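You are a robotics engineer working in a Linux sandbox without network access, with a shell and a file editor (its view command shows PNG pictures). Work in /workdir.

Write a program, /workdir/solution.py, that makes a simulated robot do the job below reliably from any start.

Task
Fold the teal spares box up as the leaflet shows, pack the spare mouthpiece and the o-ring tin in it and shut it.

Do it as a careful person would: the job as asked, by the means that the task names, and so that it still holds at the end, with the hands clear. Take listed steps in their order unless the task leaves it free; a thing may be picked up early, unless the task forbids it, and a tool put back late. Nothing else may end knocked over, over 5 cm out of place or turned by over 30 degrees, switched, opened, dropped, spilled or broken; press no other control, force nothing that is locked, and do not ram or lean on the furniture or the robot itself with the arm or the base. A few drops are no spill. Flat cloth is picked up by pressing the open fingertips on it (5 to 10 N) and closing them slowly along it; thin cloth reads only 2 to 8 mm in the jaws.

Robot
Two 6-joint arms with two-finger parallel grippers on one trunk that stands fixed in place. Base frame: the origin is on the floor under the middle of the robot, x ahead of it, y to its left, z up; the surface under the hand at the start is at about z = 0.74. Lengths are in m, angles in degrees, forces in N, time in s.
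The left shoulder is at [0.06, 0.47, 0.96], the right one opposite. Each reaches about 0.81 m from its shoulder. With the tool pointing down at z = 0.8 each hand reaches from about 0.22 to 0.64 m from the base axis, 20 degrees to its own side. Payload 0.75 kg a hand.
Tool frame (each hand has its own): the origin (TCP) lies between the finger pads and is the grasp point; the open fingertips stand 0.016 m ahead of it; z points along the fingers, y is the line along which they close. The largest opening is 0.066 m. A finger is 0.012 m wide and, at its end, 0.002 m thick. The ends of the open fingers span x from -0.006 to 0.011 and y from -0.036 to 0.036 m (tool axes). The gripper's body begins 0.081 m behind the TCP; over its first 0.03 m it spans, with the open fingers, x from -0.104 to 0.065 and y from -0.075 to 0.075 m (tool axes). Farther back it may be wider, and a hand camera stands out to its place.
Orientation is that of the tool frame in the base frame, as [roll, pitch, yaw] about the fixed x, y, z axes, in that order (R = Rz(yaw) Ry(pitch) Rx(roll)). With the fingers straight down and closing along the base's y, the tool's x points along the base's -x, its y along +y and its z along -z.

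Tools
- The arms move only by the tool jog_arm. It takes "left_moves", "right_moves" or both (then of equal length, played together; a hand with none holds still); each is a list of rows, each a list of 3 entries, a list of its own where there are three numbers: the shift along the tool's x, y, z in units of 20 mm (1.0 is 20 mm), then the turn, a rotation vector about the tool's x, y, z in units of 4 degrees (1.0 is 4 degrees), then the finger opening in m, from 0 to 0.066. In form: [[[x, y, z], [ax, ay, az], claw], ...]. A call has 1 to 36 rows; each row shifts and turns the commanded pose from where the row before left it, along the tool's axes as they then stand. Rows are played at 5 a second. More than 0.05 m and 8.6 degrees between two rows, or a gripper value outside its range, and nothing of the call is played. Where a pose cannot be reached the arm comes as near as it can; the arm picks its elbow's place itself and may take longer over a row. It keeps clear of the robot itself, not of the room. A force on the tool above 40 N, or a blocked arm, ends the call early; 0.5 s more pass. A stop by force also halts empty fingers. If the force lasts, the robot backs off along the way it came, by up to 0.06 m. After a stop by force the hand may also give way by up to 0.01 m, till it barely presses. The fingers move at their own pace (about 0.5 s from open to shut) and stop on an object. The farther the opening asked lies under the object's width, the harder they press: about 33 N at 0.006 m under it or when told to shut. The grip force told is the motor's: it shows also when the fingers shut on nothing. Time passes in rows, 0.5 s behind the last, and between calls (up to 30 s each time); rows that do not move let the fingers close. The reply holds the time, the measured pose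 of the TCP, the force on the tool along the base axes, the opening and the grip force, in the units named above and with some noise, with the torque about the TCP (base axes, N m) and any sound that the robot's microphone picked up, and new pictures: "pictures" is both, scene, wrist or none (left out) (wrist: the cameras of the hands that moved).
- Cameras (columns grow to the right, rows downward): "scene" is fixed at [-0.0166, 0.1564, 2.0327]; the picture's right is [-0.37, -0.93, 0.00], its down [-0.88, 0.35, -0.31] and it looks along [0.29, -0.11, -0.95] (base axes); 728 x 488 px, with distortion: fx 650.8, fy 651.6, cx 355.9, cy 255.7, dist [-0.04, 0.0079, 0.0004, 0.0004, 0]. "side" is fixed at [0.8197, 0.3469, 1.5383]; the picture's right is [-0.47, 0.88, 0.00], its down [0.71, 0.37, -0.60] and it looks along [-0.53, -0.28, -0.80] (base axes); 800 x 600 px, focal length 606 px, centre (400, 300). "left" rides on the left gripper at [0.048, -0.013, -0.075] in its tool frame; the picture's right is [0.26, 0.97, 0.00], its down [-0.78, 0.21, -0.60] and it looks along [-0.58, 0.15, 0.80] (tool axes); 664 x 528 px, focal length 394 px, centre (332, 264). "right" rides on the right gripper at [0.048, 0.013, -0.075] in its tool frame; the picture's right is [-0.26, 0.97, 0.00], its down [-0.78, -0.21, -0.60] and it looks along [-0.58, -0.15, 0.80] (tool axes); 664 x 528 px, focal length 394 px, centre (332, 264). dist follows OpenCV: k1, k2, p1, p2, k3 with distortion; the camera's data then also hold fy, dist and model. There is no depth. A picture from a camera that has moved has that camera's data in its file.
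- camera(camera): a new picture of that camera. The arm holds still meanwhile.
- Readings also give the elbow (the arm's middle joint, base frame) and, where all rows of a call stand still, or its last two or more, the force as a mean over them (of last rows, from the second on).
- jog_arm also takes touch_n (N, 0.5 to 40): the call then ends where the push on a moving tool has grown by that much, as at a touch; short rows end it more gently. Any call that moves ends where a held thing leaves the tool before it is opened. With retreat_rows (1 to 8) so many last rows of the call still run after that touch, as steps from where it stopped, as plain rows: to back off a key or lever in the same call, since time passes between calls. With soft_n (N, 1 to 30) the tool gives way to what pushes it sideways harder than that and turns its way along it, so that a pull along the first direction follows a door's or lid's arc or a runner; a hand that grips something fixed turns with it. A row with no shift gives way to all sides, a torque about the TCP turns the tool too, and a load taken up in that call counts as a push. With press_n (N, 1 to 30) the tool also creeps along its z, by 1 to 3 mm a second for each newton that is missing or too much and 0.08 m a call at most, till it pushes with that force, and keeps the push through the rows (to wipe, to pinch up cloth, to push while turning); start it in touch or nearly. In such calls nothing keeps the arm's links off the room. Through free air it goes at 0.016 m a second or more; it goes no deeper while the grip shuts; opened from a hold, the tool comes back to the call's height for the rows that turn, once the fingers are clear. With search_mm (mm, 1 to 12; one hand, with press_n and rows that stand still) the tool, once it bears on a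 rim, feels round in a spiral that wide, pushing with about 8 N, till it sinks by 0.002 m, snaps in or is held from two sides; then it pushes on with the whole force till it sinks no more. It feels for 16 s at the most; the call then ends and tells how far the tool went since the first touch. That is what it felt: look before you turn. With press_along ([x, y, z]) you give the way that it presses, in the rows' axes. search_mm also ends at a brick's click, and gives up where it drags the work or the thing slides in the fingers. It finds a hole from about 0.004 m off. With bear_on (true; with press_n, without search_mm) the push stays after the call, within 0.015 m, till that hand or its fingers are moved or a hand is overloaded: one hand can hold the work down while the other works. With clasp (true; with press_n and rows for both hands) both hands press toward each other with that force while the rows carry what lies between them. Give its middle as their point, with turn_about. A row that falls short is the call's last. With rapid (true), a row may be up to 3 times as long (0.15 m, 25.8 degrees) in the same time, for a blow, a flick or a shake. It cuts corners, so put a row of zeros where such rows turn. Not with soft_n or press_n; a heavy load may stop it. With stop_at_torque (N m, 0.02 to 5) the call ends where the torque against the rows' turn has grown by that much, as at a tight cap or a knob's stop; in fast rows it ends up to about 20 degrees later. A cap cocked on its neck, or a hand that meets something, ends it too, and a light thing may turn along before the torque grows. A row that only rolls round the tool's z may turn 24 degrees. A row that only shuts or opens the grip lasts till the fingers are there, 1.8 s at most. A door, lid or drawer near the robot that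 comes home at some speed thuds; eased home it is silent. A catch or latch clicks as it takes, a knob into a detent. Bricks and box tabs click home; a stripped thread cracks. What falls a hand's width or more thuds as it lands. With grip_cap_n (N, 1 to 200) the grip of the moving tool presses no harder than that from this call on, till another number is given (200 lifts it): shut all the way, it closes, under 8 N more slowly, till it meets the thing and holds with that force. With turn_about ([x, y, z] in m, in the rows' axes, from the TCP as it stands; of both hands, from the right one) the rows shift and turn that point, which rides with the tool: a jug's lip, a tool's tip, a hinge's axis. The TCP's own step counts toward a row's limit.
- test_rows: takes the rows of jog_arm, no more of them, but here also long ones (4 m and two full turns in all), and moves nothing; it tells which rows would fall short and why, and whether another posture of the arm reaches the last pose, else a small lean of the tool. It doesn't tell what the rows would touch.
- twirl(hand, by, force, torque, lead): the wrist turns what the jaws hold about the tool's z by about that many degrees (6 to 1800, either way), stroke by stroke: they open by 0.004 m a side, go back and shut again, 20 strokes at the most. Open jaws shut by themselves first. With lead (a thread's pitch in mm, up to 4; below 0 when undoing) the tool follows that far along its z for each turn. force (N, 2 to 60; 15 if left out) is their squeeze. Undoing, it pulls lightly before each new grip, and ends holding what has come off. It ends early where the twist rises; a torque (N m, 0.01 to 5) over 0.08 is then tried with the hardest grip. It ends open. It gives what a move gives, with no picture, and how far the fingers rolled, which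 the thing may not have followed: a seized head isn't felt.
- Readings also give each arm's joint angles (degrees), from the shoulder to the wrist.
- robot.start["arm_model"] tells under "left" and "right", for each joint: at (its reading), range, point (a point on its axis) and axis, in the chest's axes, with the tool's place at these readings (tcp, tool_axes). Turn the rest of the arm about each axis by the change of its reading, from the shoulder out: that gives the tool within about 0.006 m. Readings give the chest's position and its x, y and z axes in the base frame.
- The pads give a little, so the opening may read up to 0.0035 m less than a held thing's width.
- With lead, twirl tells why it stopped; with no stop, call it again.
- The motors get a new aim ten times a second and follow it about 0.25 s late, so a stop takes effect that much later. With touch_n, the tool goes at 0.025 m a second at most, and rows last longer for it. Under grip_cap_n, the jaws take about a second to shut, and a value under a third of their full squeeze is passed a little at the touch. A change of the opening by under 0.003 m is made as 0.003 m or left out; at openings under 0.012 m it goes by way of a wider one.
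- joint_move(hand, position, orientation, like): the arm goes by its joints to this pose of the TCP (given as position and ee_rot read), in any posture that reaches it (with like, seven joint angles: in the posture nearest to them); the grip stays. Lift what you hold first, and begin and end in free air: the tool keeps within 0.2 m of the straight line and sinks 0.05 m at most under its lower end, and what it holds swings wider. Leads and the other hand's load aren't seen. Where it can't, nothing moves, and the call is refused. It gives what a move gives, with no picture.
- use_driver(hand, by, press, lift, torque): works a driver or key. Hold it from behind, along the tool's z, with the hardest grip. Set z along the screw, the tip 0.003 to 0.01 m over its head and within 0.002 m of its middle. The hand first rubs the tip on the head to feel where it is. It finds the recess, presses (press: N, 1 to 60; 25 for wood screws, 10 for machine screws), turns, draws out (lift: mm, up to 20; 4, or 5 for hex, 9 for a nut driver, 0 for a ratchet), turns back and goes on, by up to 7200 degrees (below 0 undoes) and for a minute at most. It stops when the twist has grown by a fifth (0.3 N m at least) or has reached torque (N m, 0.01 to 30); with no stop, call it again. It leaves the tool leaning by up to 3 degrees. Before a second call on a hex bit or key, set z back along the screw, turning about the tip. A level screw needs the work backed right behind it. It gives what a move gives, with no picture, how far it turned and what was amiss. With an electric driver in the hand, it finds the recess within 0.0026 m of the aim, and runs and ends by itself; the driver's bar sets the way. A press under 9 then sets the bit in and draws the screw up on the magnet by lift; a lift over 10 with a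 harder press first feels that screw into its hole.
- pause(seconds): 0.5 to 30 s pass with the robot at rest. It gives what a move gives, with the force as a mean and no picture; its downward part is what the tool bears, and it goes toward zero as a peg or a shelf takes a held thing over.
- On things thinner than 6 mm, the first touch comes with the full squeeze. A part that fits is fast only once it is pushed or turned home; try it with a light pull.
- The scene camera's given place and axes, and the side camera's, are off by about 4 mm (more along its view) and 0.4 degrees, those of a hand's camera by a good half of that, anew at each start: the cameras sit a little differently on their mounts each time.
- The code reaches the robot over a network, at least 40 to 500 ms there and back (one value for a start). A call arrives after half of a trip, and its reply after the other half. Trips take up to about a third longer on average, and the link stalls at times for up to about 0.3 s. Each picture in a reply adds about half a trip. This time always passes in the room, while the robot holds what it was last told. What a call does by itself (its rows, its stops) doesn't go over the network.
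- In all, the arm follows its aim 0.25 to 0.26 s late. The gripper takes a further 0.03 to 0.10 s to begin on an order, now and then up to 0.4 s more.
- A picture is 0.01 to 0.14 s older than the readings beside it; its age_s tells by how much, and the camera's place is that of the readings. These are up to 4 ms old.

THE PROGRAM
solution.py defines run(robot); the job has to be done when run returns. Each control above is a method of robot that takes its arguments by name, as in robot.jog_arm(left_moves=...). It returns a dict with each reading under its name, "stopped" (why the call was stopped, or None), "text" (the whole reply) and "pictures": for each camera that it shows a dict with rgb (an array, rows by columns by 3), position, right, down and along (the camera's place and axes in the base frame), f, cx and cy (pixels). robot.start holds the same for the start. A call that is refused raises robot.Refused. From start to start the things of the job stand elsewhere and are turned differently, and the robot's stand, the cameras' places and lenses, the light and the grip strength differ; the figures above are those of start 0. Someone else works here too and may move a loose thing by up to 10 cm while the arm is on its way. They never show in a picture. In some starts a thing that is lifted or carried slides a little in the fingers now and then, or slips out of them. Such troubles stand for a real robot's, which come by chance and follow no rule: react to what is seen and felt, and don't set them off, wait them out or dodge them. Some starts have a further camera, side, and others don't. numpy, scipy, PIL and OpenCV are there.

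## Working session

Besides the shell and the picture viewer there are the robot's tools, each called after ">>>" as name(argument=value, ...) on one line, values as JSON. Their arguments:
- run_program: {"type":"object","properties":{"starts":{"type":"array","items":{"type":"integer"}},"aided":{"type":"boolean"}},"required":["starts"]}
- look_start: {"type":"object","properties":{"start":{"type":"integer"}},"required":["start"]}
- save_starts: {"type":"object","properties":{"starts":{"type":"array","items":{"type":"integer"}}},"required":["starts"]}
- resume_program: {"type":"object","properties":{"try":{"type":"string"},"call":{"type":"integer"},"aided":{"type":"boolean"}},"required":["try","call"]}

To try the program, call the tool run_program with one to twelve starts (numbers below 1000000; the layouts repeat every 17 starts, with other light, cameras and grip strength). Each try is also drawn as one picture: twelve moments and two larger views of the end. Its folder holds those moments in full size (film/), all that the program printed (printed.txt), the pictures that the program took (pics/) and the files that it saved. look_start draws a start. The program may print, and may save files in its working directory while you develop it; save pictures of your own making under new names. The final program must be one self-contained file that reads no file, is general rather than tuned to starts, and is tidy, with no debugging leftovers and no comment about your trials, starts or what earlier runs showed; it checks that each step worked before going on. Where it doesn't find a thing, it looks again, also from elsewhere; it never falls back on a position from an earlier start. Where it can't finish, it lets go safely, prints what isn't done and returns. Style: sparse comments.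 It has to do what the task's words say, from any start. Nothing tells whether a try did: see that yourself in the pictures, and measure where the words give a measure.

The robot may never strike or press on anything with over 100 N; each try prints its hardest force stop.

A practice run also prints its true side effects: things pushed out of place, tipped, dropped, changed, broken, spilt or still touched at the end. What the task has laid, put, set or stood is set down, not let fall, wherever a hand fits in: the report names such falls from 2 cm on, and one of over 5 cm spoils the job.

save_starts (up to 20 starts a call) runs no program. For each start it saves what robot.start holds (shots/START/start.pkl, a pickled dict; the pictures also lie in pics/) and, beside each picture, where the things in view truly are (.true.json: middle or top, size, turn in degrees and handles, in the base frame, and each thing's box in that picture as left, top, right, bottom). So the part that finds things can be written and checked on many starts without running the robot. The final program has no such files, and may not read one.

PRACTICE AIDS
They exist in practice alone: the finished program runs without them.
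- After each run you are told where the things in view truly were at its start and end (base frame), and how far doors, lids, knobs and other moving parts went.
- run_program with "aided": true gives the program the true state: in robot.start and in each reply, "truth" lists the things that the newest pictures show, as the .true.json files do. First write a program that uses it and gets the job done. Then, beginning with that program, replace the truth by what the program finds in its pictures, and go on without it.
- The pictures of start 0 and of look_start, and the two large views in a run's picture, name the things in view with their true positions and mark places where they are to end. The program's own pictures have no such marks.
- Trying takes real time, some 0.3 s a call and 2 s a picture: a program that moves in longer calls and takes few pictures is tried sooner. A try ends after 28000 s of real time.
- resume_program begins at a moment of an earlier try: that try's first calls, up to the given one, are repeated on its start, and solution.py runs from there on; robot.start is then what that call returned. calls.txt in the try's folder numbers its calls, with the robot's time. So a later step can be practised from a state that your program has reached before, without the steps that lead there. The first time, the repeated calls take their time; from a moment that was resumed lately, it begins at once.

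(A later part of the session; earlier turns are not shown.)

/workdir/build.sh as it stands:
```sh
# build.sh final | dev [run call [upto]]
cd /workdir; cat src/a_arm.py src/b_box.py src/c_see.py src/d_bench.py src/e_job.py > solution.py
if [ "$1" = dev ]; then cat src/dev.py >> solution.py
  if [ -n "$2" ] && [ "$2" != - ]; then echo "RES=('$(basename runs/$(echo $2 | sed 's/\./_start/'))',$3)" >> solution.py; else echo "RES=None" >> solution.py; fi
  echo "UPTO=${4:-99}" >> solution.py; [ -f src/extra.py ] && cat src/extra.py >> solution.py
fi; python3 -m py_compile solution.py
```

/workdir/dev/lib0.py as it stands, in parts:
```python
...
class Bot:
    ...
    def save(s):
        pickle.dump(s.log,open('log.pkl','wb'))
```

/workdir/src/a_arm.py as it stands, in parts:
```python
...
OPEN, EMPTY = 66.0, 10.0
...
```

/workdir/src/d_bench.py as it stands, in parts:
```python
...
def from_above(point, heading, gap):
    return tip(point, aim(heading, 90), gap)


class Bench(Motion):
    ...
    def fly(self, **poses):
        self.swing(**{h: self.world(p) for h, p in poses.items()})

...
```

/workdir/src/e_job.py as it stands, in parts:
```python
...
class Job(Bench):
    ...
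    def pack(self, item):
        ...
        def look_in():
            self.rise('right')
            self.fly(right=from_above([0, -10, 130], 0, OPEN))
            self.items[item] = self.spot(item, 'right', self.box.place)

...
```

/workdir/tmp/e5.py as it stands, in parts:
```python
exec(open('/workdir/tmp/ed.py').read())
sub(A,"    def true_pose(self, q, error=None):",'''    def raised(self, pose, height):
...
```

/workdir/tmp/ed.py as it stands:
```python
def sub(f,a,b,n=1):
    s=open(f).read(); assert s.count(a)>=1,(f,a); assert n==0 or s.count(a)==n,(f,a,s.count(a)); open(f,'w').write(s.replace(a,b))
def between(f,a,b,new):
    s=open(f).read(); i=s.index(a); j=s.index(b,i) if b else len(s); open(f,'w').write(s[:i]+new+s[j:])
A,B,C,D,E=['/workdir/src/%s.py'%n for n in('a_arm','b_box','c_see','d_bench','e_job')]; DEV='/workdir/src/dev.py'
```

```bash
cd /workdir && cat src/c_see.py; cat src/dev.py src/extra.py
```

```text
# ---------------------------------------------------------------- seeing

FINGER = np.array([[-14.0, 36.1, -20], [-1.7, 33, 16], [8.7, 33, 16], [15.8, 49, -20]])
HOUSING = np.array([-80.0, 0.0, -105.0])  # A light-coloured part on top of each hand that may hide an edge.
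# An estimate with, for each panel, the counts of edge points that bear it out and that don't.
Fit = namedtuple('Fit', 'x cov agree disagree')


def table_grid(low, high, step, height=0.0):
    xs, ys = (np.arange(a, b, step) for a, b in zip(low, high))
    return np.stack(np.broadcast_arrays(xs[:, None], ys, TABLE + height), -1)


def nudged(camera, change):
    return camera[0] + camera[1] @ change[:3], camera[1] @ spin(change[3:])


class Picture:
    def __init__(self, name, data):
        self.name = name
        self.position = 1000 * np.array(data['position'])
        self.axes = Rotation.from_matrix(np.c_[data['right'], data['down'], data['along']]).as_matrix()
        self.K = np.array([[data['f'], 0, data['cx']], [0, data.get('fy', data['f']), data['cy']], [0, 0, 1.0]])
        self.dist = np.array(data.get('dist', np.zeros(5)), float)
        colour = np.array(data['rgb'], np.float32)
        self.red, green, blue = np.moveaxis(colour, 2, 0)
        self.tint = green + blue - 2 * self.red
        self.teal = self.tint / (green + blue + 40)
        self.orange = np.minimum(self.red - green, self.red - blue - 20) / (self.red + 20)
        self.light = colour.max(2)
        self.dark = 0.2 * np.percentile(self.light, 85) + 10

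    def project(self, camera, points):
        q = (points - camera[0]) @ camera[1]
        x, y = (q[..., i] / np.maximum(q[..., 2], 1.0) for i in (0, 1))
        k1, k2, p1, p2, k3 = self.dist
        r2 = np.minimum(x * x + y * y, 2.0)
        k = 1 + r2 * (k1 + r2 * (k2 + r2 * k3))
        x, y = x * k + 2 * p1 * x * y + p2 * (r2 + 2 * x * x), y * k + p1 * (r2 + 2 * y * y) + 2 * p2 * x * y
        return np.stack([x, y], -1) * np.diag(self.K)[:2] + self.K[:2, 2]

    def across(self, camera, points, ways):
        """The points' pixels and the normals of the lines through them."""
        pixels = self.project(camera, points)
        way = self.project(camera, points + 0.1 * ways) - pixels
        return pixels, np.c_[way[:, 1], -way[:, 0]] / (np.linalg.norm(way, axis=1)[:, None] + 1e-9)

    def rays(self, camera, pixels):
        flat = cv2.undistortPoints(np.asarray(pixels, float).reshape(-1, 1, 2), self.K, self.dist)[:, 0]
        return np.c_[flat, np.ones(len(flat))] @ camera[1].T

    @staticmethod
    def sample(plane, pixels):
        return map_coordinates(plane, [pixels[..., 1] - 0.5, pixels[..., 0] - 0.5], order=1, cval=np.nan)

    def scan(self, pixels, normals, reach, *planes):
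        steps = np.arange(-np.ceil(reach) - 4, np.ceil(reach) + 4.1, 0.5)
        line = pixels[:, None] + steps[None, :, None] * normals[:, None]
        beside = normals[:, None, ::-1] * [2, -2]
        return steps, *(sum(self.sample(plane, line + k * beside) for k in (-1, 0, 1)) / 3 for plane in planes)

    @staticmethod
    def centre(steps, weight, best):
        """The weighted middle of the 6 px around each line's best step."""
        window = best[:, None] + np.arange(2, 14)
        weight = np.clip(np.nan_to_num(np.take_along_axis(weight, window, 1)), 0, None) ** 2
        return (weight * steps[window]).sum(1) / (weight.sum(1) + 1e-9)

    def box_edges(self, pixels, normals, band, reach):
        """How far along each normal the teal ends or, where a band's width is given, a brown cut edge crosses it."""
        zoom = np.maximum(band / 3, 1)
        steps, teal, light, tint = self.scan(pixels, normals * zoom[:, None], reach.max(), self.teal, self.light, self.tint)
        before, at, after = teal[:, 2:-14], teal[:, 8:-8], np.maximum(teal[:, 14:-2], teal[:, 16:])
        rim = (before - np.maximum(after, 0)) * (light[:, 16:] > 1.8 * self.dark) * (after < 0.15)
        flanks = np.minimum(teal[:, :-16], teal[:, 16:])
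        cut = 1.5 * (flanks - at) * (flanks > 0.2)
        strength = np.nan_to_num(np.where(band[:, None] > 0, cut, rim)) * (light[:, 2:-14] > 0.7 * self.dark)
        far = abs(steps[8:-8]) * (zoom / reach)[:, None]
        strength[far > 1] = 0
        best = (strength * (1 - 0.3 * far)).argmax(1)
        floor = np.take_along_axis(teal, best[:, None] + [0, 16], 1).min(1)[:, None]
        offset = np.where(band > 0, self.centre(steps, floor - teal, best), self.centre(steps + 0.25, -np.diff(tint), best))
        middle = len(steps) // 2
        visible = ((teal > 0.2) | (light > 2.2 * self.dark))[:, [middle - 8, middle + 8]].all(1)
        return offset * zoom, strength.max(1) > 0.2, visible & ((band == 0) | (band > 2))

    def mount_error(self, mount):
        """How a hand's camera sits off its mount, from the outlines of the open fingers; None if they don't show."""
        points, ways = np.array([(a + t * (b - a), s * unit(b - a)) for s in (1, -1)
                                 for a, b in zip(FINGER[:-1] * [1, s, 1], FINGER[1:] * [1, s, 1])
                                 for t in np.linspace(0.2, 0.85, 8)]).transpose(1, 0, 2)
        change = np.zeros(6)
        for reach in (28, 12, 5, 3):
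            pixels, normals = self.across(nudged(mount, change), points, ways)
            steps, light = self.scan(pixels, normals, reach, self.light)
            rise = np.nan_to_num((light[:, 12:-4] - light[:, 4:-12]) / (light[:, 4:-12] + 30))
            found = rise.max(1) > 0.5
            edges = pixels + self.centre(steps + 0.25, np.diff(light), rise.argmax(1))[:, None] * normals

            def misses(change):
                miss = ((self.project(nudged(mount, change), points) - edges) * normals).sum(1)
                return np.r_[miss * found, change / [4, 4, 4, 0.4, 0.4, 0.4]]

            change = least_squares(misses, change, loss='soft_l1').x
        return change if (abs(misses(change)[:-6][found]) < 1).sum() > 0.75 * len(points) else None

    def find_mouthpiece(self, camera, low, high):
        """The orange lump's middle and the heading of its line of symmetry, toward the narrow end."""
        grid = table_grid(low, high, 1.0, 10.0)
        mask = np.nan_to_num(self.sample(self.orange, self.project(camera, grid))) > 0.25
        count, labels, stats, middles = cv2.connectedComponentsWithStats(mask.astype(np.uint8))
        lumps = [i for i in range(1, count) if 600 < stats[i, 4] < 2400 and max(stats[i, 2:4]) < 70]
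        if not lumps:
            return None
        lump = max(lumps, key=lambda i: stats[i, 4])
        middle, cells = middles[lump][::-1], np.argwhere(labels == lump)

        def symmetry(heading):
            normal = np.array([-sin(heading), cos(heading)])
            mirrored = cells - 2 * np.outer((cells - middle) @ normal, normal)
            return map_coordinates((labels == lump) * 1.0, mirrored.T, order=1).sum()

        heading = max(range(-90, 90, 4), key=symmetry)
        along, across = ((cells - middle) @ turn(Z, heading)[:2, :2]).T
        return np.r_[grid[0, 0, :2] + middle, heading + 180 * (along @ across ** 2 > 0)]

    def find_tin(self, camera, low, high):
        """The middle of a light disc of the tin's size."""
        grid = table_grid(low, high, 1.0, 17.0)
        view = self.sample(self.red, self.project(camera, grid))
        slope = np.nan_to_num(np.gradient(cv2.GaussianBlur(np.log(view + 20), (0, 0), 1.0)))
        slope /= np.hypot(*slope) + 0.012
        score = 0
        for angle in range(0, 360, 10):
            outward = np.array([cos(angle), sin(angle)])
            fit = abs(np.tensordot(outward, slope, 1)) - abs(np.tensordot(outward[::-1] * [-1, 1], slope, 1))
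            score = score + np.roll(fit, -np.round(22.3 * outward).astype(int), (0, 1)) / 36
        score *= cv2.blur((view > 2.2 * self.dark).astype(np.float32), (31, 31)) > 0.75
        best = np.unravel_index(score.argmax(), score.shape)
        return np.r_[grid[best][:2], 0] if score[best] > 0.5 else None


class Tracker:
    """One Gaussian estimate of the box's place and hinges and of the errors of the arms and cameras."""

    def __init__(self, motion):
        self.arms = motion.arms
        spread = [5.0, 5.0, 2.0] + [0.3] * len(HINGES)
        self.errors, self.mounts, self.carried = {}, {}, {}
        for hand, arm in self.arms.items():
            self.errors[hand] = slice(len(spread), len(spread) + 12)
            spread += [1.0, 0.7, 0.7, 3.0, 3.0, 3.0] + [2.5] * 3 + [4.0] * 3
            start = Picture(hand, motion.robot.start['pictures'][hand])
            self.carried[hand] = (start.position - arm.read.p) @ arm.read.R, arm.read.R.T @ start.axes
        for name in HANDS + ('scene',):
            self.mounts[name] = slice(len(spread), len(spread) + 6)
            spread += [0.3, 0.3, 0.3, 0.1, 0.1, 0.1] if name in HANDS else [3.0, 3.0, 5.0, 0.4, 0.4, 0.4]
        self.x, self.cov = np.zeros(len(spread)), np.diag(np.square(spread))
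        self.unfitted, self.locked = set(HANDS), {'top'}
        for hand, arm in self.arms.items():
            arm.error = self.x[self.errors[hand]]
            self.fit_mount(Picture(hand, motion.robot.start['pictures'][hand]))

    def fit_mount(self, picture):
        if picture.name in self.unfitted and self.arms[picture.name].read.gap > OPEN - 1:
            change = picture.mount_error(self.carried[picture.name])
            if change is not None:
                self.x[self.mounts[picture.name]] = change
                self.unfitted.remove(picture.name)

    def __getitem__(self, hinge):
        return self.x[3 + HINGES.index(hinge)]

    @property
    def place(self):
        return self.x[:3].copy()

    def set(self, index, value, spread):
        self.x[index] = value
        self.cov[index, :] = self.cov[:, index] = 0
        self.cov[index, index] = spread ** 2

    def expect(self, angles, spread=8.0):
        for hinge, angle in angles.items():
            self.set(3 + HINGES.index(hinge), angle, spread)

    def lock(self, angles):
        self.expect(angles, 0.5)
        self.locked.update(angles)

    def moved_to(self, place, spread=5.0):
        for index, value in enumerate(place):
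            self.set(index, value, spread * (1, 1, 0.4)[index])

    def age(self):
        drift = np.zeros(len(self.x))
        drift[3:SHAPE] = [0.75 * (h not in self.locked) for h in HINGES]
        for errors in self.errors.values():
            drift[errors] = [0.02] * 3 + [0.1] * 3 + [0.05] * 3 + [0.2] * 3
        self.cov += np.diag(drift ** 2)

    def camera(self, picture, x=None):
        x = self.x if x is None else x
        p, R = picture.position, picture.axes
        if picture.name in HANDS:
            arm, (offset, axes) = self.arms[picture.name], self.carried[picture.name]
            p, R = arm.true_pose(arm.inverse(p - R @ axes.T @ offset, R @ axes.T), x[self.errors[picture.name]])
            p, R = p + R @ offset, R @ axes
        return nudged((p, R), x[self.mounts[picture.name]])

    def search(self, pictures, span):
        """Puts the box where its shape covers most teal and least else."""
        step, half = 4.0, 76
        grid = table_grid((STAND, -600), (750, 600), step)
        views = []
        for picture in pictures:
            camera = self.camera(picture)
            teal, light = (picture.sample(plane, picture.project(camera, grid))
                           for plane in (picture.teal, picture.light))
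            views.append((camera[0], np.where(teal > 0.2, 1, -1 * (light > 2.2 * picture.dark)).astype(np.float32)))
        best, middle = (-np.inf, None), np.r_[self.x[:2], TABLE]
        for yaw in self.x[2] + np.arange(-span, span, 3):
            placed, score = placements(np.r_[middle[:2], yaw, self.x[3:SHAPE]]), 0
            for eye, evidence in views:
                mask = np.zeros((2 * half + 1,) * 2, np.float32)
                for panel, R, t in zip(PANELS.values(), *placed):
                    rays = panel.outline @ R.T + t - eye
                    shadow = eye + rays * (TABLE - eye[2]) / np.minimum(rays[:, 2:], -20) - middle
                    cv2.fillConvexPoly(mask, np.round(shadow[:, 1::-1] / step + half).astype(np.int32), 1)
                kernel = 2 * mask - cv2.dilate(mask, np.ones((9, 9)))
                score = score + cv2.filter2D(evidence, -1, kernel, borderType=cv2.BORDER_CONSTANT)
            cell = np.unravel_index(score.argmax(), score.shape)
            best = max(best, (score[cell], (*grid[cell][:2], yaw)))
        self.moved_to(best[1])

    def edges(self, picture, camera, shape):
        """The rim points that should show: against the background or, as cut edges, against the box itself."""
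        placed = placements(shape)
        R, t = (m[RIM_OWNER] for m in placed)
        points, ways = np.einsum('nij,nj->ni', R, RIM) + t, np.einsum('nij,nj->ni', R, RIM_WAY)
        pixels, normals = picture.across(camera, points, ways)
        depth = np.maximum((points - camera[0]) @ camera[1][:, 2], 1)
        scale = np.maximum(picture.K[0, 0] / depth, 1.0)
        hits = np.array([first_hit(placed, camera[0], picture.rays(camera, pixels + k * scale[:, None] * normals))
                         for k in (-5.4, -3, -0.9, 0.9, 3, 5.4)])
        covered = np.isfinite(hits)
        normals[covered[3]] *= -1
        rim = (covered[1:3].all(0) & ~covered[3:].any(0)) | (covered[3:5].all(0) & ~covered[:3].any(0))
        face = R[:, :, 2] * CARD / 2
        band = abs(((picture.project(camera, points + face) - pixels) * normals).sum(1)) * 2
        inner = RIM_CUT & covered[1:5].all(0) & (hits[2:4].min(0) > depth - 3) & (hits[2:4].max(0) > depth + 8)
        inner &= (band > 1.2) & ((np.cross(ways, face) * (camera[0] - points)).sum(1) > 0)
        facing = (R[:, :, 2] * (camera[0] - points)).sum(1)
        rim &= (abs(facing) * 50 * picture.K[0, 0] > 8 * depth ** 2) | (band > 2)
        keep = (rim | inner) & (depth > 25) & (points[:, 0] > STAND)
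        keep &= (abs(pixels / picture.red.shape[::-1] - 0.5) < 0.49).all(1)
        sight = (points - camera[0]) / np.linalg.norm(points - camera[0], axis=1)[:, None]
        for arm in self.arms.values():
            housing = arm.read.p + arm.read.R @ HOUSING - camera[0]
            keep &= (np.linalg.norm(np.cross(sight, housing), axis=1) > 40) | (sight @ housing < 0)
        toward = (np.sign(facing) * rim)[:, None]
        pixels = picture.project(camera, points + toward * face)
        return [a[keep] for a in (RIM_OWNER, RIM + toward * Z * CARD / 2, pixels, normals, band * inner, scale)]

    def linearise(self, picture, z):
        """The edges, and how they move with the estimate and with this picture's own wobble (the last six of z)."""
        def view(z):
            return nudged(self.camera(picture, z), z[-6:])

        def points(z):
            R, t = placements(z[:SHAPE])
            return np.einsum('nij,nj->ni', R[owner], local) + t[owner]

        camera, index, eps = view(z), np.arange(len(z)), 0.01
        owner, local, pixels, normals, band, scale = self.edges(picture, camera, z[:SHAPE])
        J, world = np.zeros((len(owner), len(z))), points(z)
        here = picture.project(camera, world)
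        for i in np.r_[:SHAPE, index[self.errors.get(picture.name, slice(0))], index[self.mounts[picture.name]],
                       index[-6:]]:
            other = z + eps * (index == i)
            there = picture.project(camera, points(other)) if i < SHAPE else picture.project(view(other), world)
            J[:, i] = ((there - here) * normals).sum(1) / eps
        return owner, pixels, normals, band, scale, J

    def fit(self, pictures):
        n = len(self.x)
        wobbles = np.concatenate([[0.5] * 3 + [0.15] * 3 if p.name in HANDS else [0.2] * 3 + [0.02] * 3
                                  for p in pictures])
        prior = np.diag(np.r_[np.zeros(n), wobbles ** 2])
        prior[:n, :n] = self.cov
        stiffness, mean = np.linalg.inv(prior), np.r_[self.x, np.zeros(len(wobbles))]
        z = mean.copy()
        for limit in (60, 40, 25, 15, 10, 6, 4, 3):
            parts = [(np.zeros((0, len(z))), [], [], [], np.zeros(0, int), np.zeros(0, bool), np.zeros(0, bool))]
            for k, picture in enumerate(pictures):
                own = np.r_[:n, n + 6 * k:n + 6 * k + 6]
                owner, pixels, normals, band, scale, J = self.linearise(picture, z[own])
                if len(J):
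                    spread = np.sqrt(((J @ prior[np.ix_(own, own)]) * J).sum(1))
                    reach = np.maximum(np.clip(3 * spread + 2, 3, limit), 1.2 * scale)
                    miss, found, visible = picture.box_edges(pixels, normals, band, reach)
                    parts.append((J @ np.eye(len(z))[own], miss, reach, scale, owner, found, visible))
            J, miss, reach, scale, owner, found, visible = map(np.concatenate, zip(*parts))
            step, noise = np.zeros(len(z)), np.maximum(reach / 4, 0.8)
            for _ in range(4):
                weight = found / (noise ** 2 + (miss - J @ step) ** 2) * noise / (noise + abs(miss - J @ step) / 2)
                total = stiffness + (J.T * weight) @ J
                step = np.linalg.solve(total, J.T @ (weight * miss) + stiffness @ (mean - z))
            z += step
        agree = found & (abs(miss - J @ step) < np.maximum(1.5, 0.75 * scale))
        counts = (np.bincount(owner[chosen], minlength=len(PANELS)) for chosen in (agree, visible & ~agree))
        return Fit(z[:n], np.linalg.inv(total)[:n, :n], *counts)

    def supposing(self, pictures, angles, shift):
        """The fit if the hinges stand near these angles and the box has slid by about that much."""
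        x, cov = self.x.copy(), self.cov.copy()
        self.cov[:3, :3] += np.diag(np.square([shift, shift, shift / 2]))
        self.expect(angles)
        fit = self.fit(pictures)
        self.x[:], self.cov = x, cov
        return fit

    def update(self, pictures, outcomes=()):
        """Keeps the outcome (hinge angles) that fits best, with the box moved as little as need be."""
        for picture in pictures:
            self.fit_mount(picture)
        self.age()
        trials = []
        for shift, handicap in ((1.0, 0), (4.0, 8), (15.0, 16)):
            for angles in outcomes or [{}]:
                fit = self.supposing(pictures, angles, shift)
                trials.append((fit.agree.sum() - fit.disagree.sum() - handicap, fit, angles, shift))
            _, best, angles, shift = max(trials, key=lambda trial: trial[0])
            if best.disagree.sum() < 0.2 * best.agree.sum():
                break
        for i, hinge in enumerate(HINGES, 1):
            if outcomes and hinge not in self.locked and best.disagree[i] > max(best.agree[i], 10):
                for other in [{**angles, hinge: best.x[2 + i] + change} for change in (-36, -18, 18, 36)]:
                    fit = self.supposing(pictures, other, shift)
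                    if fit.agree.sum() > best.agree.sum() + 12 and fit.disagree.sum() < best.disagree.sum():
                        best, angles = fit, other
        if best.agree.sum() < max(20, 2 * best.disagree.sum()):
            return False
        self.x[:], self.cov = best.x, best.cov
        for arm in self.arms.values():
            arm.goal = Pose(*arm.true_pose(arm.joints), *arm.goal[2:])
        return True


# ======== development only
import pickle, copy, os, sys, time
np.set_printoptions(precision=1, suppress=True, linewidth=200)
TN={'front':'front wall','top':'wall top','inner':'inner wall','back':'back wall','lid':'lid','flap':'lid flap'}
for _s,_n in(('+','right'),('-','left')):
    TN.update({'side'+_s:_n+' side','front ear'+_s:_n+' front ear','back ear'+_s:_n+' back ear','wing'+_s:_n+' lid wing'})
SH={'front':'FW','top':'WT','inner':'IW','back':'BW','lid':'LID','flap':'FL','side+':'S+','side-':'S-','front ear+':'F+','front ear-':'F-','back ear+':'B+','back ear-':'B-','wing+':'W+','wing-':'W-'}
PIV={'front':(0,-59.6),'back':(0,59.6),'side-':(-81,0),'side+':(81,0),'lid':(0,113.7),'flap':(0,225.5),'top':(0,-113.7),'inner':(0,-118.3),'wing-':(-77.5,170.1),'wing+':(77.5,170.1)}
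def things(r):
    t=r.get('truth') or []
    if isinstance(t,dict): t=t['things']
    return {x['name'].replace('teal spares box','').strip():x for x in t}
def true_shape(T,old):
    s=np.array(old,float)
    for i,h in enumerate(HINGES):
        if TN[h] in T: s[3+i]=T[TN[h]]['now']
    if '' in T: s[2]=T['']['yaw'] if abs(T['']['yaw']-s[2])>2 else s[2]
    N=list(PANELS); free=[0,1,2]+[3+HINGES.index(h) for h in('back','lid','front','top') if TN[h] not in T]; s0=s.copy()
    def res(z):
        q=s0.copy(); q[free]=z; R,t=placements(q); o=[(z-s0[free])*.02]
        for h,p in PIV.items():
            if TN[h] in T: k=N.index(h); o.append((R[k]@np.r_[p,0]+t[k]-1000*np.array(T[TN[h]]['pivot']))*[1,1,.5])
        if '' in T: o+=[q[:2]-1000*np.array(T['']['centre'][:2]),[(q[2]-T['']['yaw'])*.8]]
        return np.concatenate(o)
    s[free]=least_squares(res,s[free]).x
    return s
LOG=open('log.txt','w')
def log(*a): print(*a,file=LOG,flush=True)
_print=print
def say(*a): _print(*a); log(*a)
class Count:
    def __init__(s,robot,n=0): s._r=robot; s.n=n; s.start=robot.start; s.Refused=robot.Refused; s.T={}; s.pics=0
    def __getattr__(s,k):
        if k.startswith('_'): raise AttributeError(k)
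        f=getattr(s._r,k)
        def g(**kw):
            s.n+=1; r=f(**kw)
            if k=='camera': s.T.update(things(r)); s.pics+=1
            else:
                for l in r['text'].split('\n'):
                    if not l.startswith(('time_s','left_','right_','chest','left joints','right joints','stop')): log('   #%d TEXT'%s.n,l[:200])
                if r.get('stopped'): log('   #%d STOP'%s.n,r['stopped'][:90])
            return r
        return g
_fit=Tracker.fit
def fit(s,pictures):
    r=_fit(s,pictures); s.counts=getattr(s,'counts',[])+['%d/%d'%(r.agree.sum(),r.disagree.sum())]; return r
Tracker.fit=fit
def freeze(j):
    return copy.deepcopy(dict(arms={h:{k:tuple(v) if isinstance(v,Pose) else v for k,v in a.__dict__.items()} for h,a in j.arms.items()},box={k:v for k,v in j.box.__dict__.items() if k!='arms'},
        job={k:v for k,v in j.__dict__.items() if k not in('arms','box','robot','reply','snaps','looks','steps')}))
def thaw(j,d):
    j.__dict__.update(d['job']); j.__dict__.pop('latched',0); j.box.__dict__.update(d['box'])
    for h,a in j.arms.items():
        a.__dict__.update(d['arms'][h]); a.goal=Pose(*a.goal); a.read=Pose(*a.read); a.error=j.box.x[j.box.errors[h]]
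class Dev(Job):
    def look(s,*hands,outcomes=(),**kw):
        s.robot.T={}; s.box.counts=[]; pre=dict(state=freeze(s),hands=hands,outcomes=outcomes,first=s.robot.n+1); ok='FAIL '
        try: super().look(*hands,outcomes=outcomes,**kw); ok=''
        finally:
            x,sd=s.box.x[:SHAPE],np.sqrt(np.diag(s.box.cov))[:SHAPE]; old=s.__dict__.get('shown',np.zeros(SHAPE))
            t=true_shape(s.robot.T,x) if s.robot.T else x.copy(); e=x-t
            txt='[%.0f %.0f %.1f]'%tuple(t[:3])+(' e(%.1f %.1f %.1f)'%tuple(e[:3]) if s.robot.T else '')
            for i,h in enumerate(HINGES,3):
                if abs(t[i]-old[i])>=1.5 or abs(e[i])>=2 or sd[i]>2.5: txt+=' %s%.0f'%(SH[h],t[i])+('(%+.0f)'%e[i] if abs(e[i])>=1 else '')+('~%.0f'%sd[i] if sd[i]>2.5 else ''); old[i]=t[i]
            s.shown=old; fr=sys._getframe(1)
            while fr.f_code.co_name in('check','approach','get_ready','look_round'): fr=fr.f_back
            log('#%d %s%s %s'%(s.robot.n,ok,'>' if fr.f_code.co_name=='until' else fr.f_code.co_name,''.join(h[0] for h in hands)),txt,'n%d'%len(s.box.counts),max(s.box.counts or ['0/0'],key=lambda c:eval(c.replace('/','-'))))
            pre['true']=t; pre['last']=s.robot.n; s.looks.append(pre); pickle.dump(s.looks,open('looks.pkl','wb'))
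    def spot(s,item,camera,near=None):
        s.robot.T={}; r=super().spot(item,camera,near); t=s.robot.T.get({'tin':'o-ring tin','mouthpiece':'spare mouthpiece'}[item])
        log('#%d spot'%s.robot.n,item,camera,r,'' if t is None or r is None else 'e%s'%(r-np.r_[1000*np.array(t['centre'][:2]),t['yaw']+90 if item!='tin' else 0]),'' if r is not None or t is None else 'MISSED %s'%t['centre'])
        return r
    def until(s,what,done,act,outcomes=(),tries=3):
        n=[0]
        def act2():
            n[0]+=1
            try: return act()
            except Failed as e: log('#%d FAILED'%s.robot.n,what,e); raise
        try: super().until(what,done,act2,outcomes,tries)
        finally:
            if n[0]>1: s.retries.append('%s x%d'%(what,n[0]))
        if n[0]: s.mark(what)
    def mark(s,what):
        s.snaps[s.robot.n]=freeze(s); pickle.dump(s.snaps,open('snaps.pkl','wb')); log('MARK',what,s.robot.n)
    def at(s,h,finger=0,across=3.5):
        a=s.arms[h];p=a.here();Q=turn(Z,s.box.place[2])
        return '%s tip %s off %s F %s o%.1f'%(h[0],Q.T@(p.p+p.R@[across,finger*p.gap/2,16]-np.r_[s.box.place[:2],TABLE]),Q.T@(p.p-a.goal.p),np.round(Q.T@a.force).astype(int),p.gap)
_run=run
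def run(robot):
    global Job
    c=Count(robot,RES[1] if RES else 0); t0=time.time()
    if RES: c.start=pickle.load(open('/workdir/shots/0/start.pkl','rb'))
    j=Dev(c); j.snaps={}; j.looks=[]; j.retries=[]; j.stage=0
    if RES:
        sn=pickle.load(open('/workdir/runs/%s/snaps.pkl'%RES[0],'rb')); thaw(j,sn[RES[1]]); j.snaps={k:v for k,v in sn.items() if k<=RES[1]}
    steps=j.steps()
    def wrap(i,f):
        def g(): f(); j.stage=i+1; j.mark('STEP %d'%i)
        return g
    j.steps=lambda:[(w,wrap(i,f)) for i,(w,f) in enumerate(steps) if j.stage<=i<=UPTO]
    Job=lambda robot:j
    _run(c); say('retries:',j.retries,'calls',c.n,'pics',c.pics,'real %.0fs cpu %.0fs'%(time.time()-t0,time.process_time()),time.strftime('%H:%M:%S',time.gmtime(t0)))
def tr(s,h):
    s.robot.T={}; s.picture(h); s.picture('scene'); T=s.robot.T; t=true_shape(T,s.box.x[:SHAPE]); o={}
    for k,n in(('mouthpiece','spare mouthpiece'),('tin','o-ring tin')):
        if n in T: o[k]=np.r_[turn(Z,-t[2])[:2,:2]@(1000*np.array(T[n]['centre'][:2])-t[:2]),1000*T[n]['foot_top_z'][1]-740,T[n]['yaw']].round().astype(int)
    return t[:3].round(),o
def experiment(s):
    s.watch(); hand='right'; arm=s.arms[hand]; up=lambda:(s.rise(hand),s.fly(right=from_above([0,-10,130],0,OPEN)))
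    for item,target in [('mouthpiece',(-66,0)),('tin',(62,0)),('tin',(25,-38)),('tin',(62,-36)),('mouthpiece',(-30,-42)),('mouthpiece',(-62,-15))]:
        up(); b,o=tr(s,hand); p=o[item][:2]; d=np.r_[np.subtract(target,p),0]
        if item=='tin':
            g=from_above([*p,15],0,0); s.go(right=shifted(g,50*Z)); s.go(6,right=g); s.go(4,right=[g._replace(push=unit(d)),shifted(g,d)._replace(push=unit(d))]); s.go(right=shifted(g,d+15*Z))
        else:
            g=from_above([*p,9],90*(target[1]<-30),56); s.fly(right=shifted(g,70*Z)); s.go(6,right=g); w=s.grip(hand,0,12); s.go(4,right=[shifted(g,k,0) for k in(3*Z,3*Z+d,d)]); s.grip(hand,min(w+8,56))
        up(); s.look('right','scene'); s.items[item]=s.spot(item,'right',s.box.place); b,o=tr(s,hand); say(item,b,o[item],'est',s.in_box(item))
        s.pack(item); up(); b,o=tr(s,hand); say('   ->',b,o[item])
Job.steps=lambda s:[('x',0)]*8+[('x',lambda:experiment(s))]
```

```bash
cd /workdir && cat > tmp/p1.py <<'EOF'
exec(open('/workdir/tmp/ed.py').read())
sub(E,"self.fly(right=from_above([0, -10, 130], 0, OPEN))","self.fly(right=from_above([0, -45, 160], 90, OPEN))")
EOF
python3 tmp/p1.py && sh build.sh dev 053.1 445 && cat dev/dry2.py | head -60
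```

```text
# python3 dev/dry2.py [layout...]: kinematic check of the whole job
import sys,pickle,inspect,numpy as np
from scipy.spatial import cKDTree
for n in('a_arm','b_box','c_see','d_bench','e_job'): exec(compile(open('/workdir/src/%s.py'%n).read(),n,'exec'))
LAY=[(359,-31,-12,379,291,10,393,-251),(298,14,23,315,303,6,345,-227),(277,100,-23,320,405,0,325,-131),(377,-2,25,377,295,-4,372,-233),(404,55,-15,450,399,-6,459,-164),(323,50,28,398,337,-25,378,-184),(371,-112,0,346,234,-3,370,-315),(384,59,-34,390,362,-5,389,-169),(478,-2,-10,455,326,5,460,-217),(304,42,7,320,355,0,341,-186),(425,-92,-12,459,229,-25,490,-318),(389,-123,-1,337,202,-10,366,-351),(297,-43,15,330,246,24,354,-313),(410,-109,21,427,206,29,426,-336),(396,-89,9,394,242,2,451,-318),(435,-48,20,430,289,-27,470,-265),(336,-25,-3,355,300,17,282,-252)]
def boxpts(x,y,z,n=4): return np.array(np.meshgrid(*[np.linspace(*r,n) for r in(x,y,z)])).reshape(3,-1).T
BODY=np.vstack([boxpts((-25,25),(-75,75),(-111,-81),7),boxpts((-104,-25),(-25,25),(-130,-81)),boxpts((25,65),(-30,30),(-100,-68)),boxpts((-35,35),(-38,38),(-200,-111))])
def fingers(gap):
    o=[]
    for z in np.linspace(16,-81,14):
        t=min((16-z)/61,1); x0,x1,th=-1.7-31*t,8.7+14.7*t,1+22*t
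        for s in(1,-1):
            for x in(x0,(x0+x1)/2,x1):
                for y in(0,th): o.append([x if y==0 else 4+(x-4)*.6,s*(gap/2+y),z])
    return np.array(o)
GRID=[]
for P in PANELS.values():
    o=P.outline; g=np.array([[x,y,0] for x in np.arange(o[:,0].min(),o[:,0].max()+1,4) for y in np.arange(o[:,1].min(),o[:,1].max()+1,4)]); GRID.append(g[[cv2.pointPolygonTest(o[:,:2].astype(np.float32),tuple(p[:2]),False)>=0 for p in g]])
RING=np.array([[1,0,0],[-1,0,0],[0,1,0],[0,-1,0],[0,0,1],[0,0,-1],[.7,.7,0],[.7,-.7,0],[-.7,.7,0],[-.7,-.7,0]])*38
class Fake:
    Refused=RuntimeError
    def __init__(s):
        s.start=pickle.load(open('/workdir/shots/0/start.pkl','rb')); s.r={k:v for k,v in s.start.items() if k!='pictures'}; s.A={h:Arm(h) for h in HANDS}; s.P={}; s.calls=0; s.rows=0; s.key=None
        for h,a in s.A.items(): a.take(s.start); s.P[h]=a.read
        s.log={}
    def reply(s):
        for h,p in s.P.items(): s.r.update({h+'_position':p.p/1000,h+'_ee_rot':Rotation.from_matrix(p.R).as_euler('xyz',degrees=True),h+'_opening':max(p.gap,35 if s.job.held else 6 if p.gap<1 else 0)/1000})
        s.r['text']='click click'; s.calls+=1; return dict(s.r)
    def check(s,P,key,free):
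        d=s.log.setdefault(key,{}); C={}; x=s.job.box.x[:SHAPE]
        if s.key!=x.tobytes(): s.key=x.tobytes(); s.tree=cKDTree(np.vstack([g@R.T+t for g,R,t in zip(GRID,*placements(x))]))
        def lo(k,v): d[k]=min(d.get(k,1e9),v)
        for h,p in P.items():
            q=s.A[h].inverse(p.p,p.R); B=BODY@p.R.T+p.p; F=fingers(p.gap)@p.R.T+p.p; H=h[0]
            w=p.p-199.7*p.R[:,2]; el=s.A[h].shoulder+305.9*aim(-s.A[h].side*q[0],q[1]+11.3-90)[:,2]
            ax=np.linspace(w+30*(w-el)/300,el,12); C[h]=np.vstack([B,F,(ax[:,None]+RING).reshape(-1,3)]); lo(H+'q5',min(q[4],146-q[4])); lo(H+'q46',175-max(abs(q[3]),abs(q[5]))); lo(H+'q2',70-q[1]); lo(H+'reach',604-np.linalg.norm(w-s.A[h].shoulder))
            lo(H+'tab',B[:,2].min()-740); lo(H+'ftab',F[:,2].min()-740); lo(H+'box',s.tree.query(B)[0].min())
            if free and h in free: lo(H+'fbox',s.tree.query(F)[0].min())
            A=np.vstack([B,F]); lo(H+'slab',np.hypot(np.maximum(A[:,0]-185,0),np.maximum(A[:,2]-845,0)).min())
            lo(H+'leaf',s.foot-(A[:,0]-(A[:,2]-740)*0.72).max())
            for k,it in s.job.truth.items():
                if not key[0].startswith(('pick','carry')): lo(H+'item',np.hypot(np.maximum(np.linalg.norm(A[:,:2]-it[:2],axis=1)-23,0),np.maximum(A[:,2]-758,0)).min())
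        lo('hh',cKDTree(C['left']).query(C['right'])[0].min())
    def jog_arm(s,**kw):
        n=len(next(iter(kw.values()))); s.rows+=n; fr=[]; f=sys._getframe(1); free=None; sub=''
        while f:
            if f.f_code.co_name=='swing': free=f.f_locals['targets']
            if f.f_code.co_filename=='e_job' or f.f_code.co_name in('pick','carry','survey'): fr.append(f)
            elif not fr and f.f_code.co_filename=='d_bench': sub=f.f_code.co_name
            f=f.f_back
        v={}
        for f in fr: v={**f.f_locals,**v}
        key=(fr[0].f_code.co_name+'.'+sub,fr[0].f_lineno,v.get('name') or v.get('item') or '')
        for i in range(n):
            for h in s.P:
                if h+'_moves' in kw:
                    t,w,g=kw[h+'_moves'][i]; p=s.P[h]
                    assert np.linalg.norm(t)<2.5 and np.linalg.norm(w)<2.15,(t,w,key)
                    s.P[h]=Pose(p.p+p.R@np.array(t)*20,p.R@Rotation.from_rotvec(np.array(w)*4,degrees=True).as_matrix(),g*1000)
            if i%2==0 or i==n-1: s.check(s.P,key,free)
```

>>> resume_program(try="053_start1", call=445, aided=true)

```text
start 1: the program ran to its end; ended at 1686 s after 331 calls; force stops 0; side effects: none; picture: runs/065_start1/film.png
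truly, at the start (base frame, m): teal spares box middle [0.298, 0.014, 0.741], turned 23.0 degrees; spare mouthpiece middle [0.315, 0.303, 0.749], turned 6.0 degrees; teal spares box inside top [0.297, 0.015, 0.742], turned 23.0 degrees; o-ring tin middle [0.345, -0.227, 0.748], turned -112.0 degrees; teal spares box inner wall middle [0.355, -0.119, 0.741], turned to -0.0 degrees (shut 90.0, open 0.0); teal spares box wall top middle [0.344, -0.092, 0.741], turned to -0.0 degrees (shut 90.0, open 0.0); teal spares box front wall middle [0.332, -0.065, 0.741], turned to -0.0 degrees (shut 90.0, open 0.0); teal spares box right back ear middle [0.362, 0.136, 0.741], turned to 0.0 degrees (shut 90.0, open 0.0); teal spares box right lid wing middle [0.318, 0.212, 0.741], turned to 0.0 degrees (shut 90.0, open 0.0); teal spares box back wall middle [0.263, 0.094, 0.741], turned to -0.0 degrees (shut 90.0, open 0.0); teal spares box lid middle [0.23, 0.17, 0.741], turned to -0.0 degrees (shut 90.0, open 0.0); teal spares box left front ear middle [0.233, -0.108, 0.741], turned to -0.0 degrees (shut 90.0, open 0.0); teal spares box right front ear middle [0.431, -0.022, 0.741], turned to -0.0 degrees (shut 90.0, open 0.0); teal spares box right side middle [0.397, 0.057, 0.741], turned to -0.0 degrees (shut 90.0, open 0.0); teal spares box lid flap middle [0.199, 0.243, 0.741], turned to -0.0 degrees (shut 90.0, open 0.0); teal spares box left side middle [0.198, -0.028, 0.741], turned to -0.0 degrees (shut 90.0, open 0.0)
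truly, at the end (base frame, m): teal spares box middle [0.293, -0.113, 0.741], turned 6.0 degrees; spare mouthpiece middle [0.3, -0.085, 0.751], turned 16.0 degrees; teal spares box inside top [0.293, -0.112, 0.742], turned 6.0 degrees; o-ring tin middle [0.328, -0.122, 0.75], turned -110.0 degrees; teal spares box wall top middle [0.299, -0.17, 0.795], turned to 91.4 degrees (shut 90.0, open 0.0); teal spares box lid flap middle [0.273, 0.086, 0.842], turned to 57.0 degrees (shut 90.0, open 0.0); teal spares box inner wall middle [0.299, -0.167, 0.768], turned to 87.8 degrees (shut 90.0, open 0.0); teal spares box front wall middle [0.3, -0.173, 0.768], turned to 89.5 degrees (shut 90.0, open 0.0); teal spares box right front ear middle [0.35, -0.165, 0.767], turned to 89.6 degrees (shut 90.0, open 0.0); teal spares box left front ear middle [0.248, -0.175, 0.767], turned to 89.6 degrees (shut 90.0, open 0.0); teal spares box right side middle [0.373, -0.105, 0.768], turned to 91.1 degrees (shut 90.0, open 0.0); teal spares box right back ear middle [0.339, -0.05, 0.767], turned to 89.2 degrees (shut 90.0, open 0.0); teal spares box left side middle [0.213, -0.121, 0.768], turned to 91.2 degrees (shut 90.0, open 0.0); teal spares box left back ear middle [0.236, -0.061, 0.767], turned to 88.7 degrees (shut 90.0, open 0.0); teal spares box back wall middle [0.284, -0.027, 0.747], turned to 12.3 degrees (shut 90.0, open 0.0); teal spares box lid middle [0.277, 0.043, 0.786], turned to 24.6 degrees (shut 90.0, open 0.0)
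truly, parts that move: teal spares box inner wall turns from 90 (shut) to 0 (open) degrees: -0 at the start, -0 to 87.8 on the way, 87.8 at the end; teal spares box wall top turns from 90 (shut) to 0 (open) degrees: -0 at the start, -0 to 91.4 on the way, 91.4 at the end; teal spares box front wall turns from 90 (shut) to 0 (open) degrees: -0 at the start, -0 to 89.5 on the way, 89.5 at the end; teal spares box right back ear turns from 90 (shut) to 0 (open) degrees: 0 at the start, 0 to 97.9 on the way, 89.2 at the end; teal spares box right lid wing turns from 90 (shut) to 0 (open) degrees: 0 at the start, 0 to 90 on the way, 89.7 at the end; teal spares box back wall turns from 90 (shut) to 0 (open) degrees: -0 at the start, -0 to 18.8 on the way, 12.3 at the end; teal spares box lid turns from 90 (shut) to 0 (open) degrees: -0 at the start, -0 to 27.6 on the way, 24.6 at the end; teal spares box left front ear turns from 90 (shut) to 0 (open) degrees: -0 at the start, -0 to 89.6 on the way, 89.6 at the end
mouthpiece [341. -11.  -1.] [-55   0  51  -2] est [inf inf]
pack the mouthpiece: the mouthpiece was not found
   -> [341. -10.  -2.] [-28   6  55  -2]
tin [348. -11.  -2.] [  57   -2   19 -116] est [58.1 -1.6]
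   -> [350. -11.  -3.] [  32   -3   19 -117]
tin [347. -21.  -3.] [  27  -26   19 -117] est [ 27.4 -25.6]
   -> [346. -21.  -3.] [  30    5   19 -117]
tin [352. -27.  -4.] [  57  -30   19 -117] est [ 57.1 -30.4]
   -> [357.  -7.  -2.] [  35  -29   19 -116]
mouthpiece [355. -17.  -2.] [-31 -32  51  -4] est [inf inf]
   -> [353. -56.  10.] [10 30 20 26]
mouthpiece [ 293. -113.    6.] [ 9 27 20 16] est [inf inf]
pack the mouthpiece: the left hand cannot reach
   -> [ 293. -113.    6.] [ 9 27 20 16]
The box is folded, packed and shut.
retries: ['lift a side wall x2', 'latch the front wall x2', 'pack the mouthpiece x2', 'pack the mouthpiece x2'] calls 776 pics 110 real 708s cpu 20s 07:47:59
```

```bash
cd /workdir && grep -n -E "spot|FAILED|STOP|mouthpiece|tin " runs/065_start1/log.txt | cut -c1-170 | head -90; ls runs/065_start1/pics | head -130 | tr '\n' ' '
```

```text
2:#461 spot mouthpiece right None  MISSED [0.286, -0.01, 0.763]
3:mouthpiece [341. -11.  -1.] [-55   0  51  -2] est [inf inf]
5:#470 spot mouthpiece scene None  MISSED [0.286, -0.01, 0.763]
6:#474 spot mouthpiece left None  MISSED [0.286, -0.01, 0.763]
7:#480 spot mouthpiece left None  MISSED [0.286, -0.01, 0.763]
8:#486 spot mouthpiece left None  MISSED [0.286, -0.01, 0.763]
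9:#492 spot mouthpiece right None  MISSED [0.286, -0.01, 0.763]
10:#498 spot mouthpiece right None  MISSED [0.286, -0.01, 0.763]
11:#504 spot mouthpiece right [ 548.1 -478.   142. ] e[ 262.1 -468.    54. ] 
12:#510 spot mouthpiece right None  MISSED [0.286, -0.01, 0.763]
13:#510 FAILED pack the mouthpiece the mouthpiece was not found
16:#528 spot mouthpiece right [280.3  -4.   86. ] e[-5.7  6.  -2. ] 
18:MARK pack the mouthpiece 530
19:#535 spot mouthpiece right [280.4  -5.4  86. ] e[-5.6  4.6 -2. ] 
20:#544 spot mouthpiece right [308.9   2.8  86. ] e[-4.1  5.8 -2. ] 
22:MARK move the mouthpiece off the wall 546
25:#564 spot tin right [403.2 -16.7   0. ] e[-1.8 -1.7  0. ] 
26:tin [348. -11.  -2.] [  57   -2   19 -116] est [58.1 -1.6]
27:#571 spot tin right [404.2 -16.7   0. ] e[-0.8 -1.7  0. ] 
28:#580 spot tin right [381.2 -16.7   0. ] e[-0.8 -1.7  0. ] 
30:MARK move the tin off the wall 582
33:#600 spot tin right [371.5 -49.7   0. ] e[-1.5 -1.7  0. ] 
34:tin [347. -21.  -3.] [  27  -26   19 -117] est [ 27.4 -25.6]
35:#607 spot tin right [372.5 -49.7   0. ] e[-0.5 -1.7  0. ] 
36:#616 spot tin right [374.5 -19.7   0. ] e[-1.5 -1.7  0. ] 
38:MARK move the tin off the wall 618
41:#636 spot tin right [404.4 -61.8   0. ] e[-2.6 -0.8  0. ] 
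42:tin [352. -27.  -4.] [  57  -30   19 -117] est [ 57.1 -30.4]
43:#643 spot tin right [406.4 -61.8   0. ] e[-0.6 -0.8  0. ] 
44:#652 spot tin right [389.4 -38.8   0. ] e[-1.6 -1.8  0. ] 
46:MARK move the tin off the wall 654
49:#673 spot mouthpiece right None  MISSED [0.323, -0.048, 0.763]
50:mouthpiece [355. -17.  -2.] [-31 -32  51  -4] est [inf inf]
52:#682 spot mouthpiece scene None  MISSED [0.323, -0.048, 0.763]
53:#686 spot mouthpiece left None  MISSED [0.323, -0.048, 0.763]
54:#692 spot mouthpiece left None  MISSED [0.323, -0.048, 0.763]
55:#698 spot mouthpiece left [316.8 -56.1 170. ] e[-6.2 -8.1 84. ] 
56:#703 spot mouthpiece right [315.5 -49.   -6. ] e[ -7.5  -1.  -92. ] 
57:#705 spot mouthpiece right [314.5 -48.8  -6. ] e[ -8.5  -0.8 -92. ] 
58:   #716 STOP stopped in row 3 (right hand): the held thing left the tool; the commanded pose is now the
59:#721 spot mouthpiece right [356.2 -25.9 114. ] e[-1.8 -0.9 -2. ] 
61:MARK pack the mouthpiece 723
64:#742 spot mouthpiece right None  MISSED [0.3, -0.085, 0.751]
65:mouthpiece [ 293. -113.    6.] [ 9 27 20 16] est [inf inf]
67:#751 spot mouthpiece scene [299.9 -83.6 106. ] e[-0.1  1.4  0. ] 
68:#752 FAILED pack the mouthpiece the left hand cannot reach
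71:#769 spot mouthpiece right [300.4 -79.9 106. ] e[0.4 5.1 0. ] 
73:MARK pack the mouthpiece 771
76:retries: ['lift a side wall x2', 'latch the front wall x2', 'pack the mouthpiece x2', 'pack the mouthpiece x2'] calls 776 pics 110 real 708s cpu 20s 07:47:59
506_right.json 506_right.png 507_scene.json 507_scene.png 515_right.json 515_right.png 516_scene.json 516_scene.png 517_right.json 517_right.png 518_right.json 518_right.png 519_scene.json 519_scene.png 522_left.json 522_left.png 523_right.json 523_right.png 526_scene.json 526_scene.png 530_left.json 530_left.png 536_left.json 536_left.png 542_left.json 542_left.png 548_right.json 548_right.png 554_right.json 554_right.png 561_right.json 561_right.png 567_right.json 567_right.png 576_left.json 576_left.png 577_right.json 577_right.png 578_scene.json 578_scene.png 581_left.json 581_left.png 582_right.json 582_right.png 585_right.json 585_right.png 586_right.json 586_right.png 587_scene.json 587_scene.png 592_right.json 592_right.png 601_right.json 601_right.png 602_right.json 602_right.png 603_scene.json 603_scene.png 607_right.json 607_right.png 608_scene.json 608_scene.png 611_right.json 611_right.png 612_scene.json 612_scene.png 619_right.json 619_right.png 620_scene.json 620_scene.png 621_right.json 621_right.png 622_right.json 622_right.png 623_scene.json 623_scene.png 628_right.json 628_right.png 637_right.json 637_right.png 638_right.json 638_right.png 639_scene.json 639_scene.png 643_right.json 643_right.png 644_scene.json 644_scene.png 647_right.json 647_right.png 648_scene.json 648_scene.png 655_right.json 655_right.png 656_scene.json 656_scene.png 657_right.json 657_right.png 658_right.json 658_right.png 659_scene.json 659_scene.png 664_right.json 664_right.png 673_right.json 673_right.png 674_right.json 674_right.png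 675_scene.json 675_scene.png 679_right.json 679_right.png 680_scene.json 680_scene.png 683_right.json 683_right.png 684_scene.json 684_scene.png 691_right.json 691_right.png 692_scene.json 692_scene.png 693_right.json 693_right.png 694_right.json 694_right.png 695_scene.json 695_scene.png 700_right.json 700_right.png 
```

```bash
cd /workdir && python3 - <<'EOF'
from PIL import Image
import glob
n=['517_right','585_right','586_right','592_right','601_right','664_right']
fs=sorted(glob.glob('runs/065_start1/pics/*_right.png'))
print([f.split('/')[-1][:3] for f in fs])
W=Image.new('RGB',(3*500,2*398))
for i,k in enumerate(n): W.paste(Image.open('runs/065_start1/pics/%s.png'%k).resize((500,398)),((i%3)*500,(i//3)*398))
W.save('tmp/v.png')
EOF
```

```text
['506', '515', '517', '518', '523', '548', '554', '561', '567', '577', '582', '585', '586', '592', '601', '602', '607', '611', '619', '621', '622', '628', '637', '638', '643', '647', '655', '657', '658', '664', '673', '674', '679', '683', '691', '693', '694', '700', '709', '710', '715', '719', '728', '730', '731', '736', '760', '762', '779', '780', '785', '789', '798', '800', '801', '806', '819', '824', '827', '828', '833']
```

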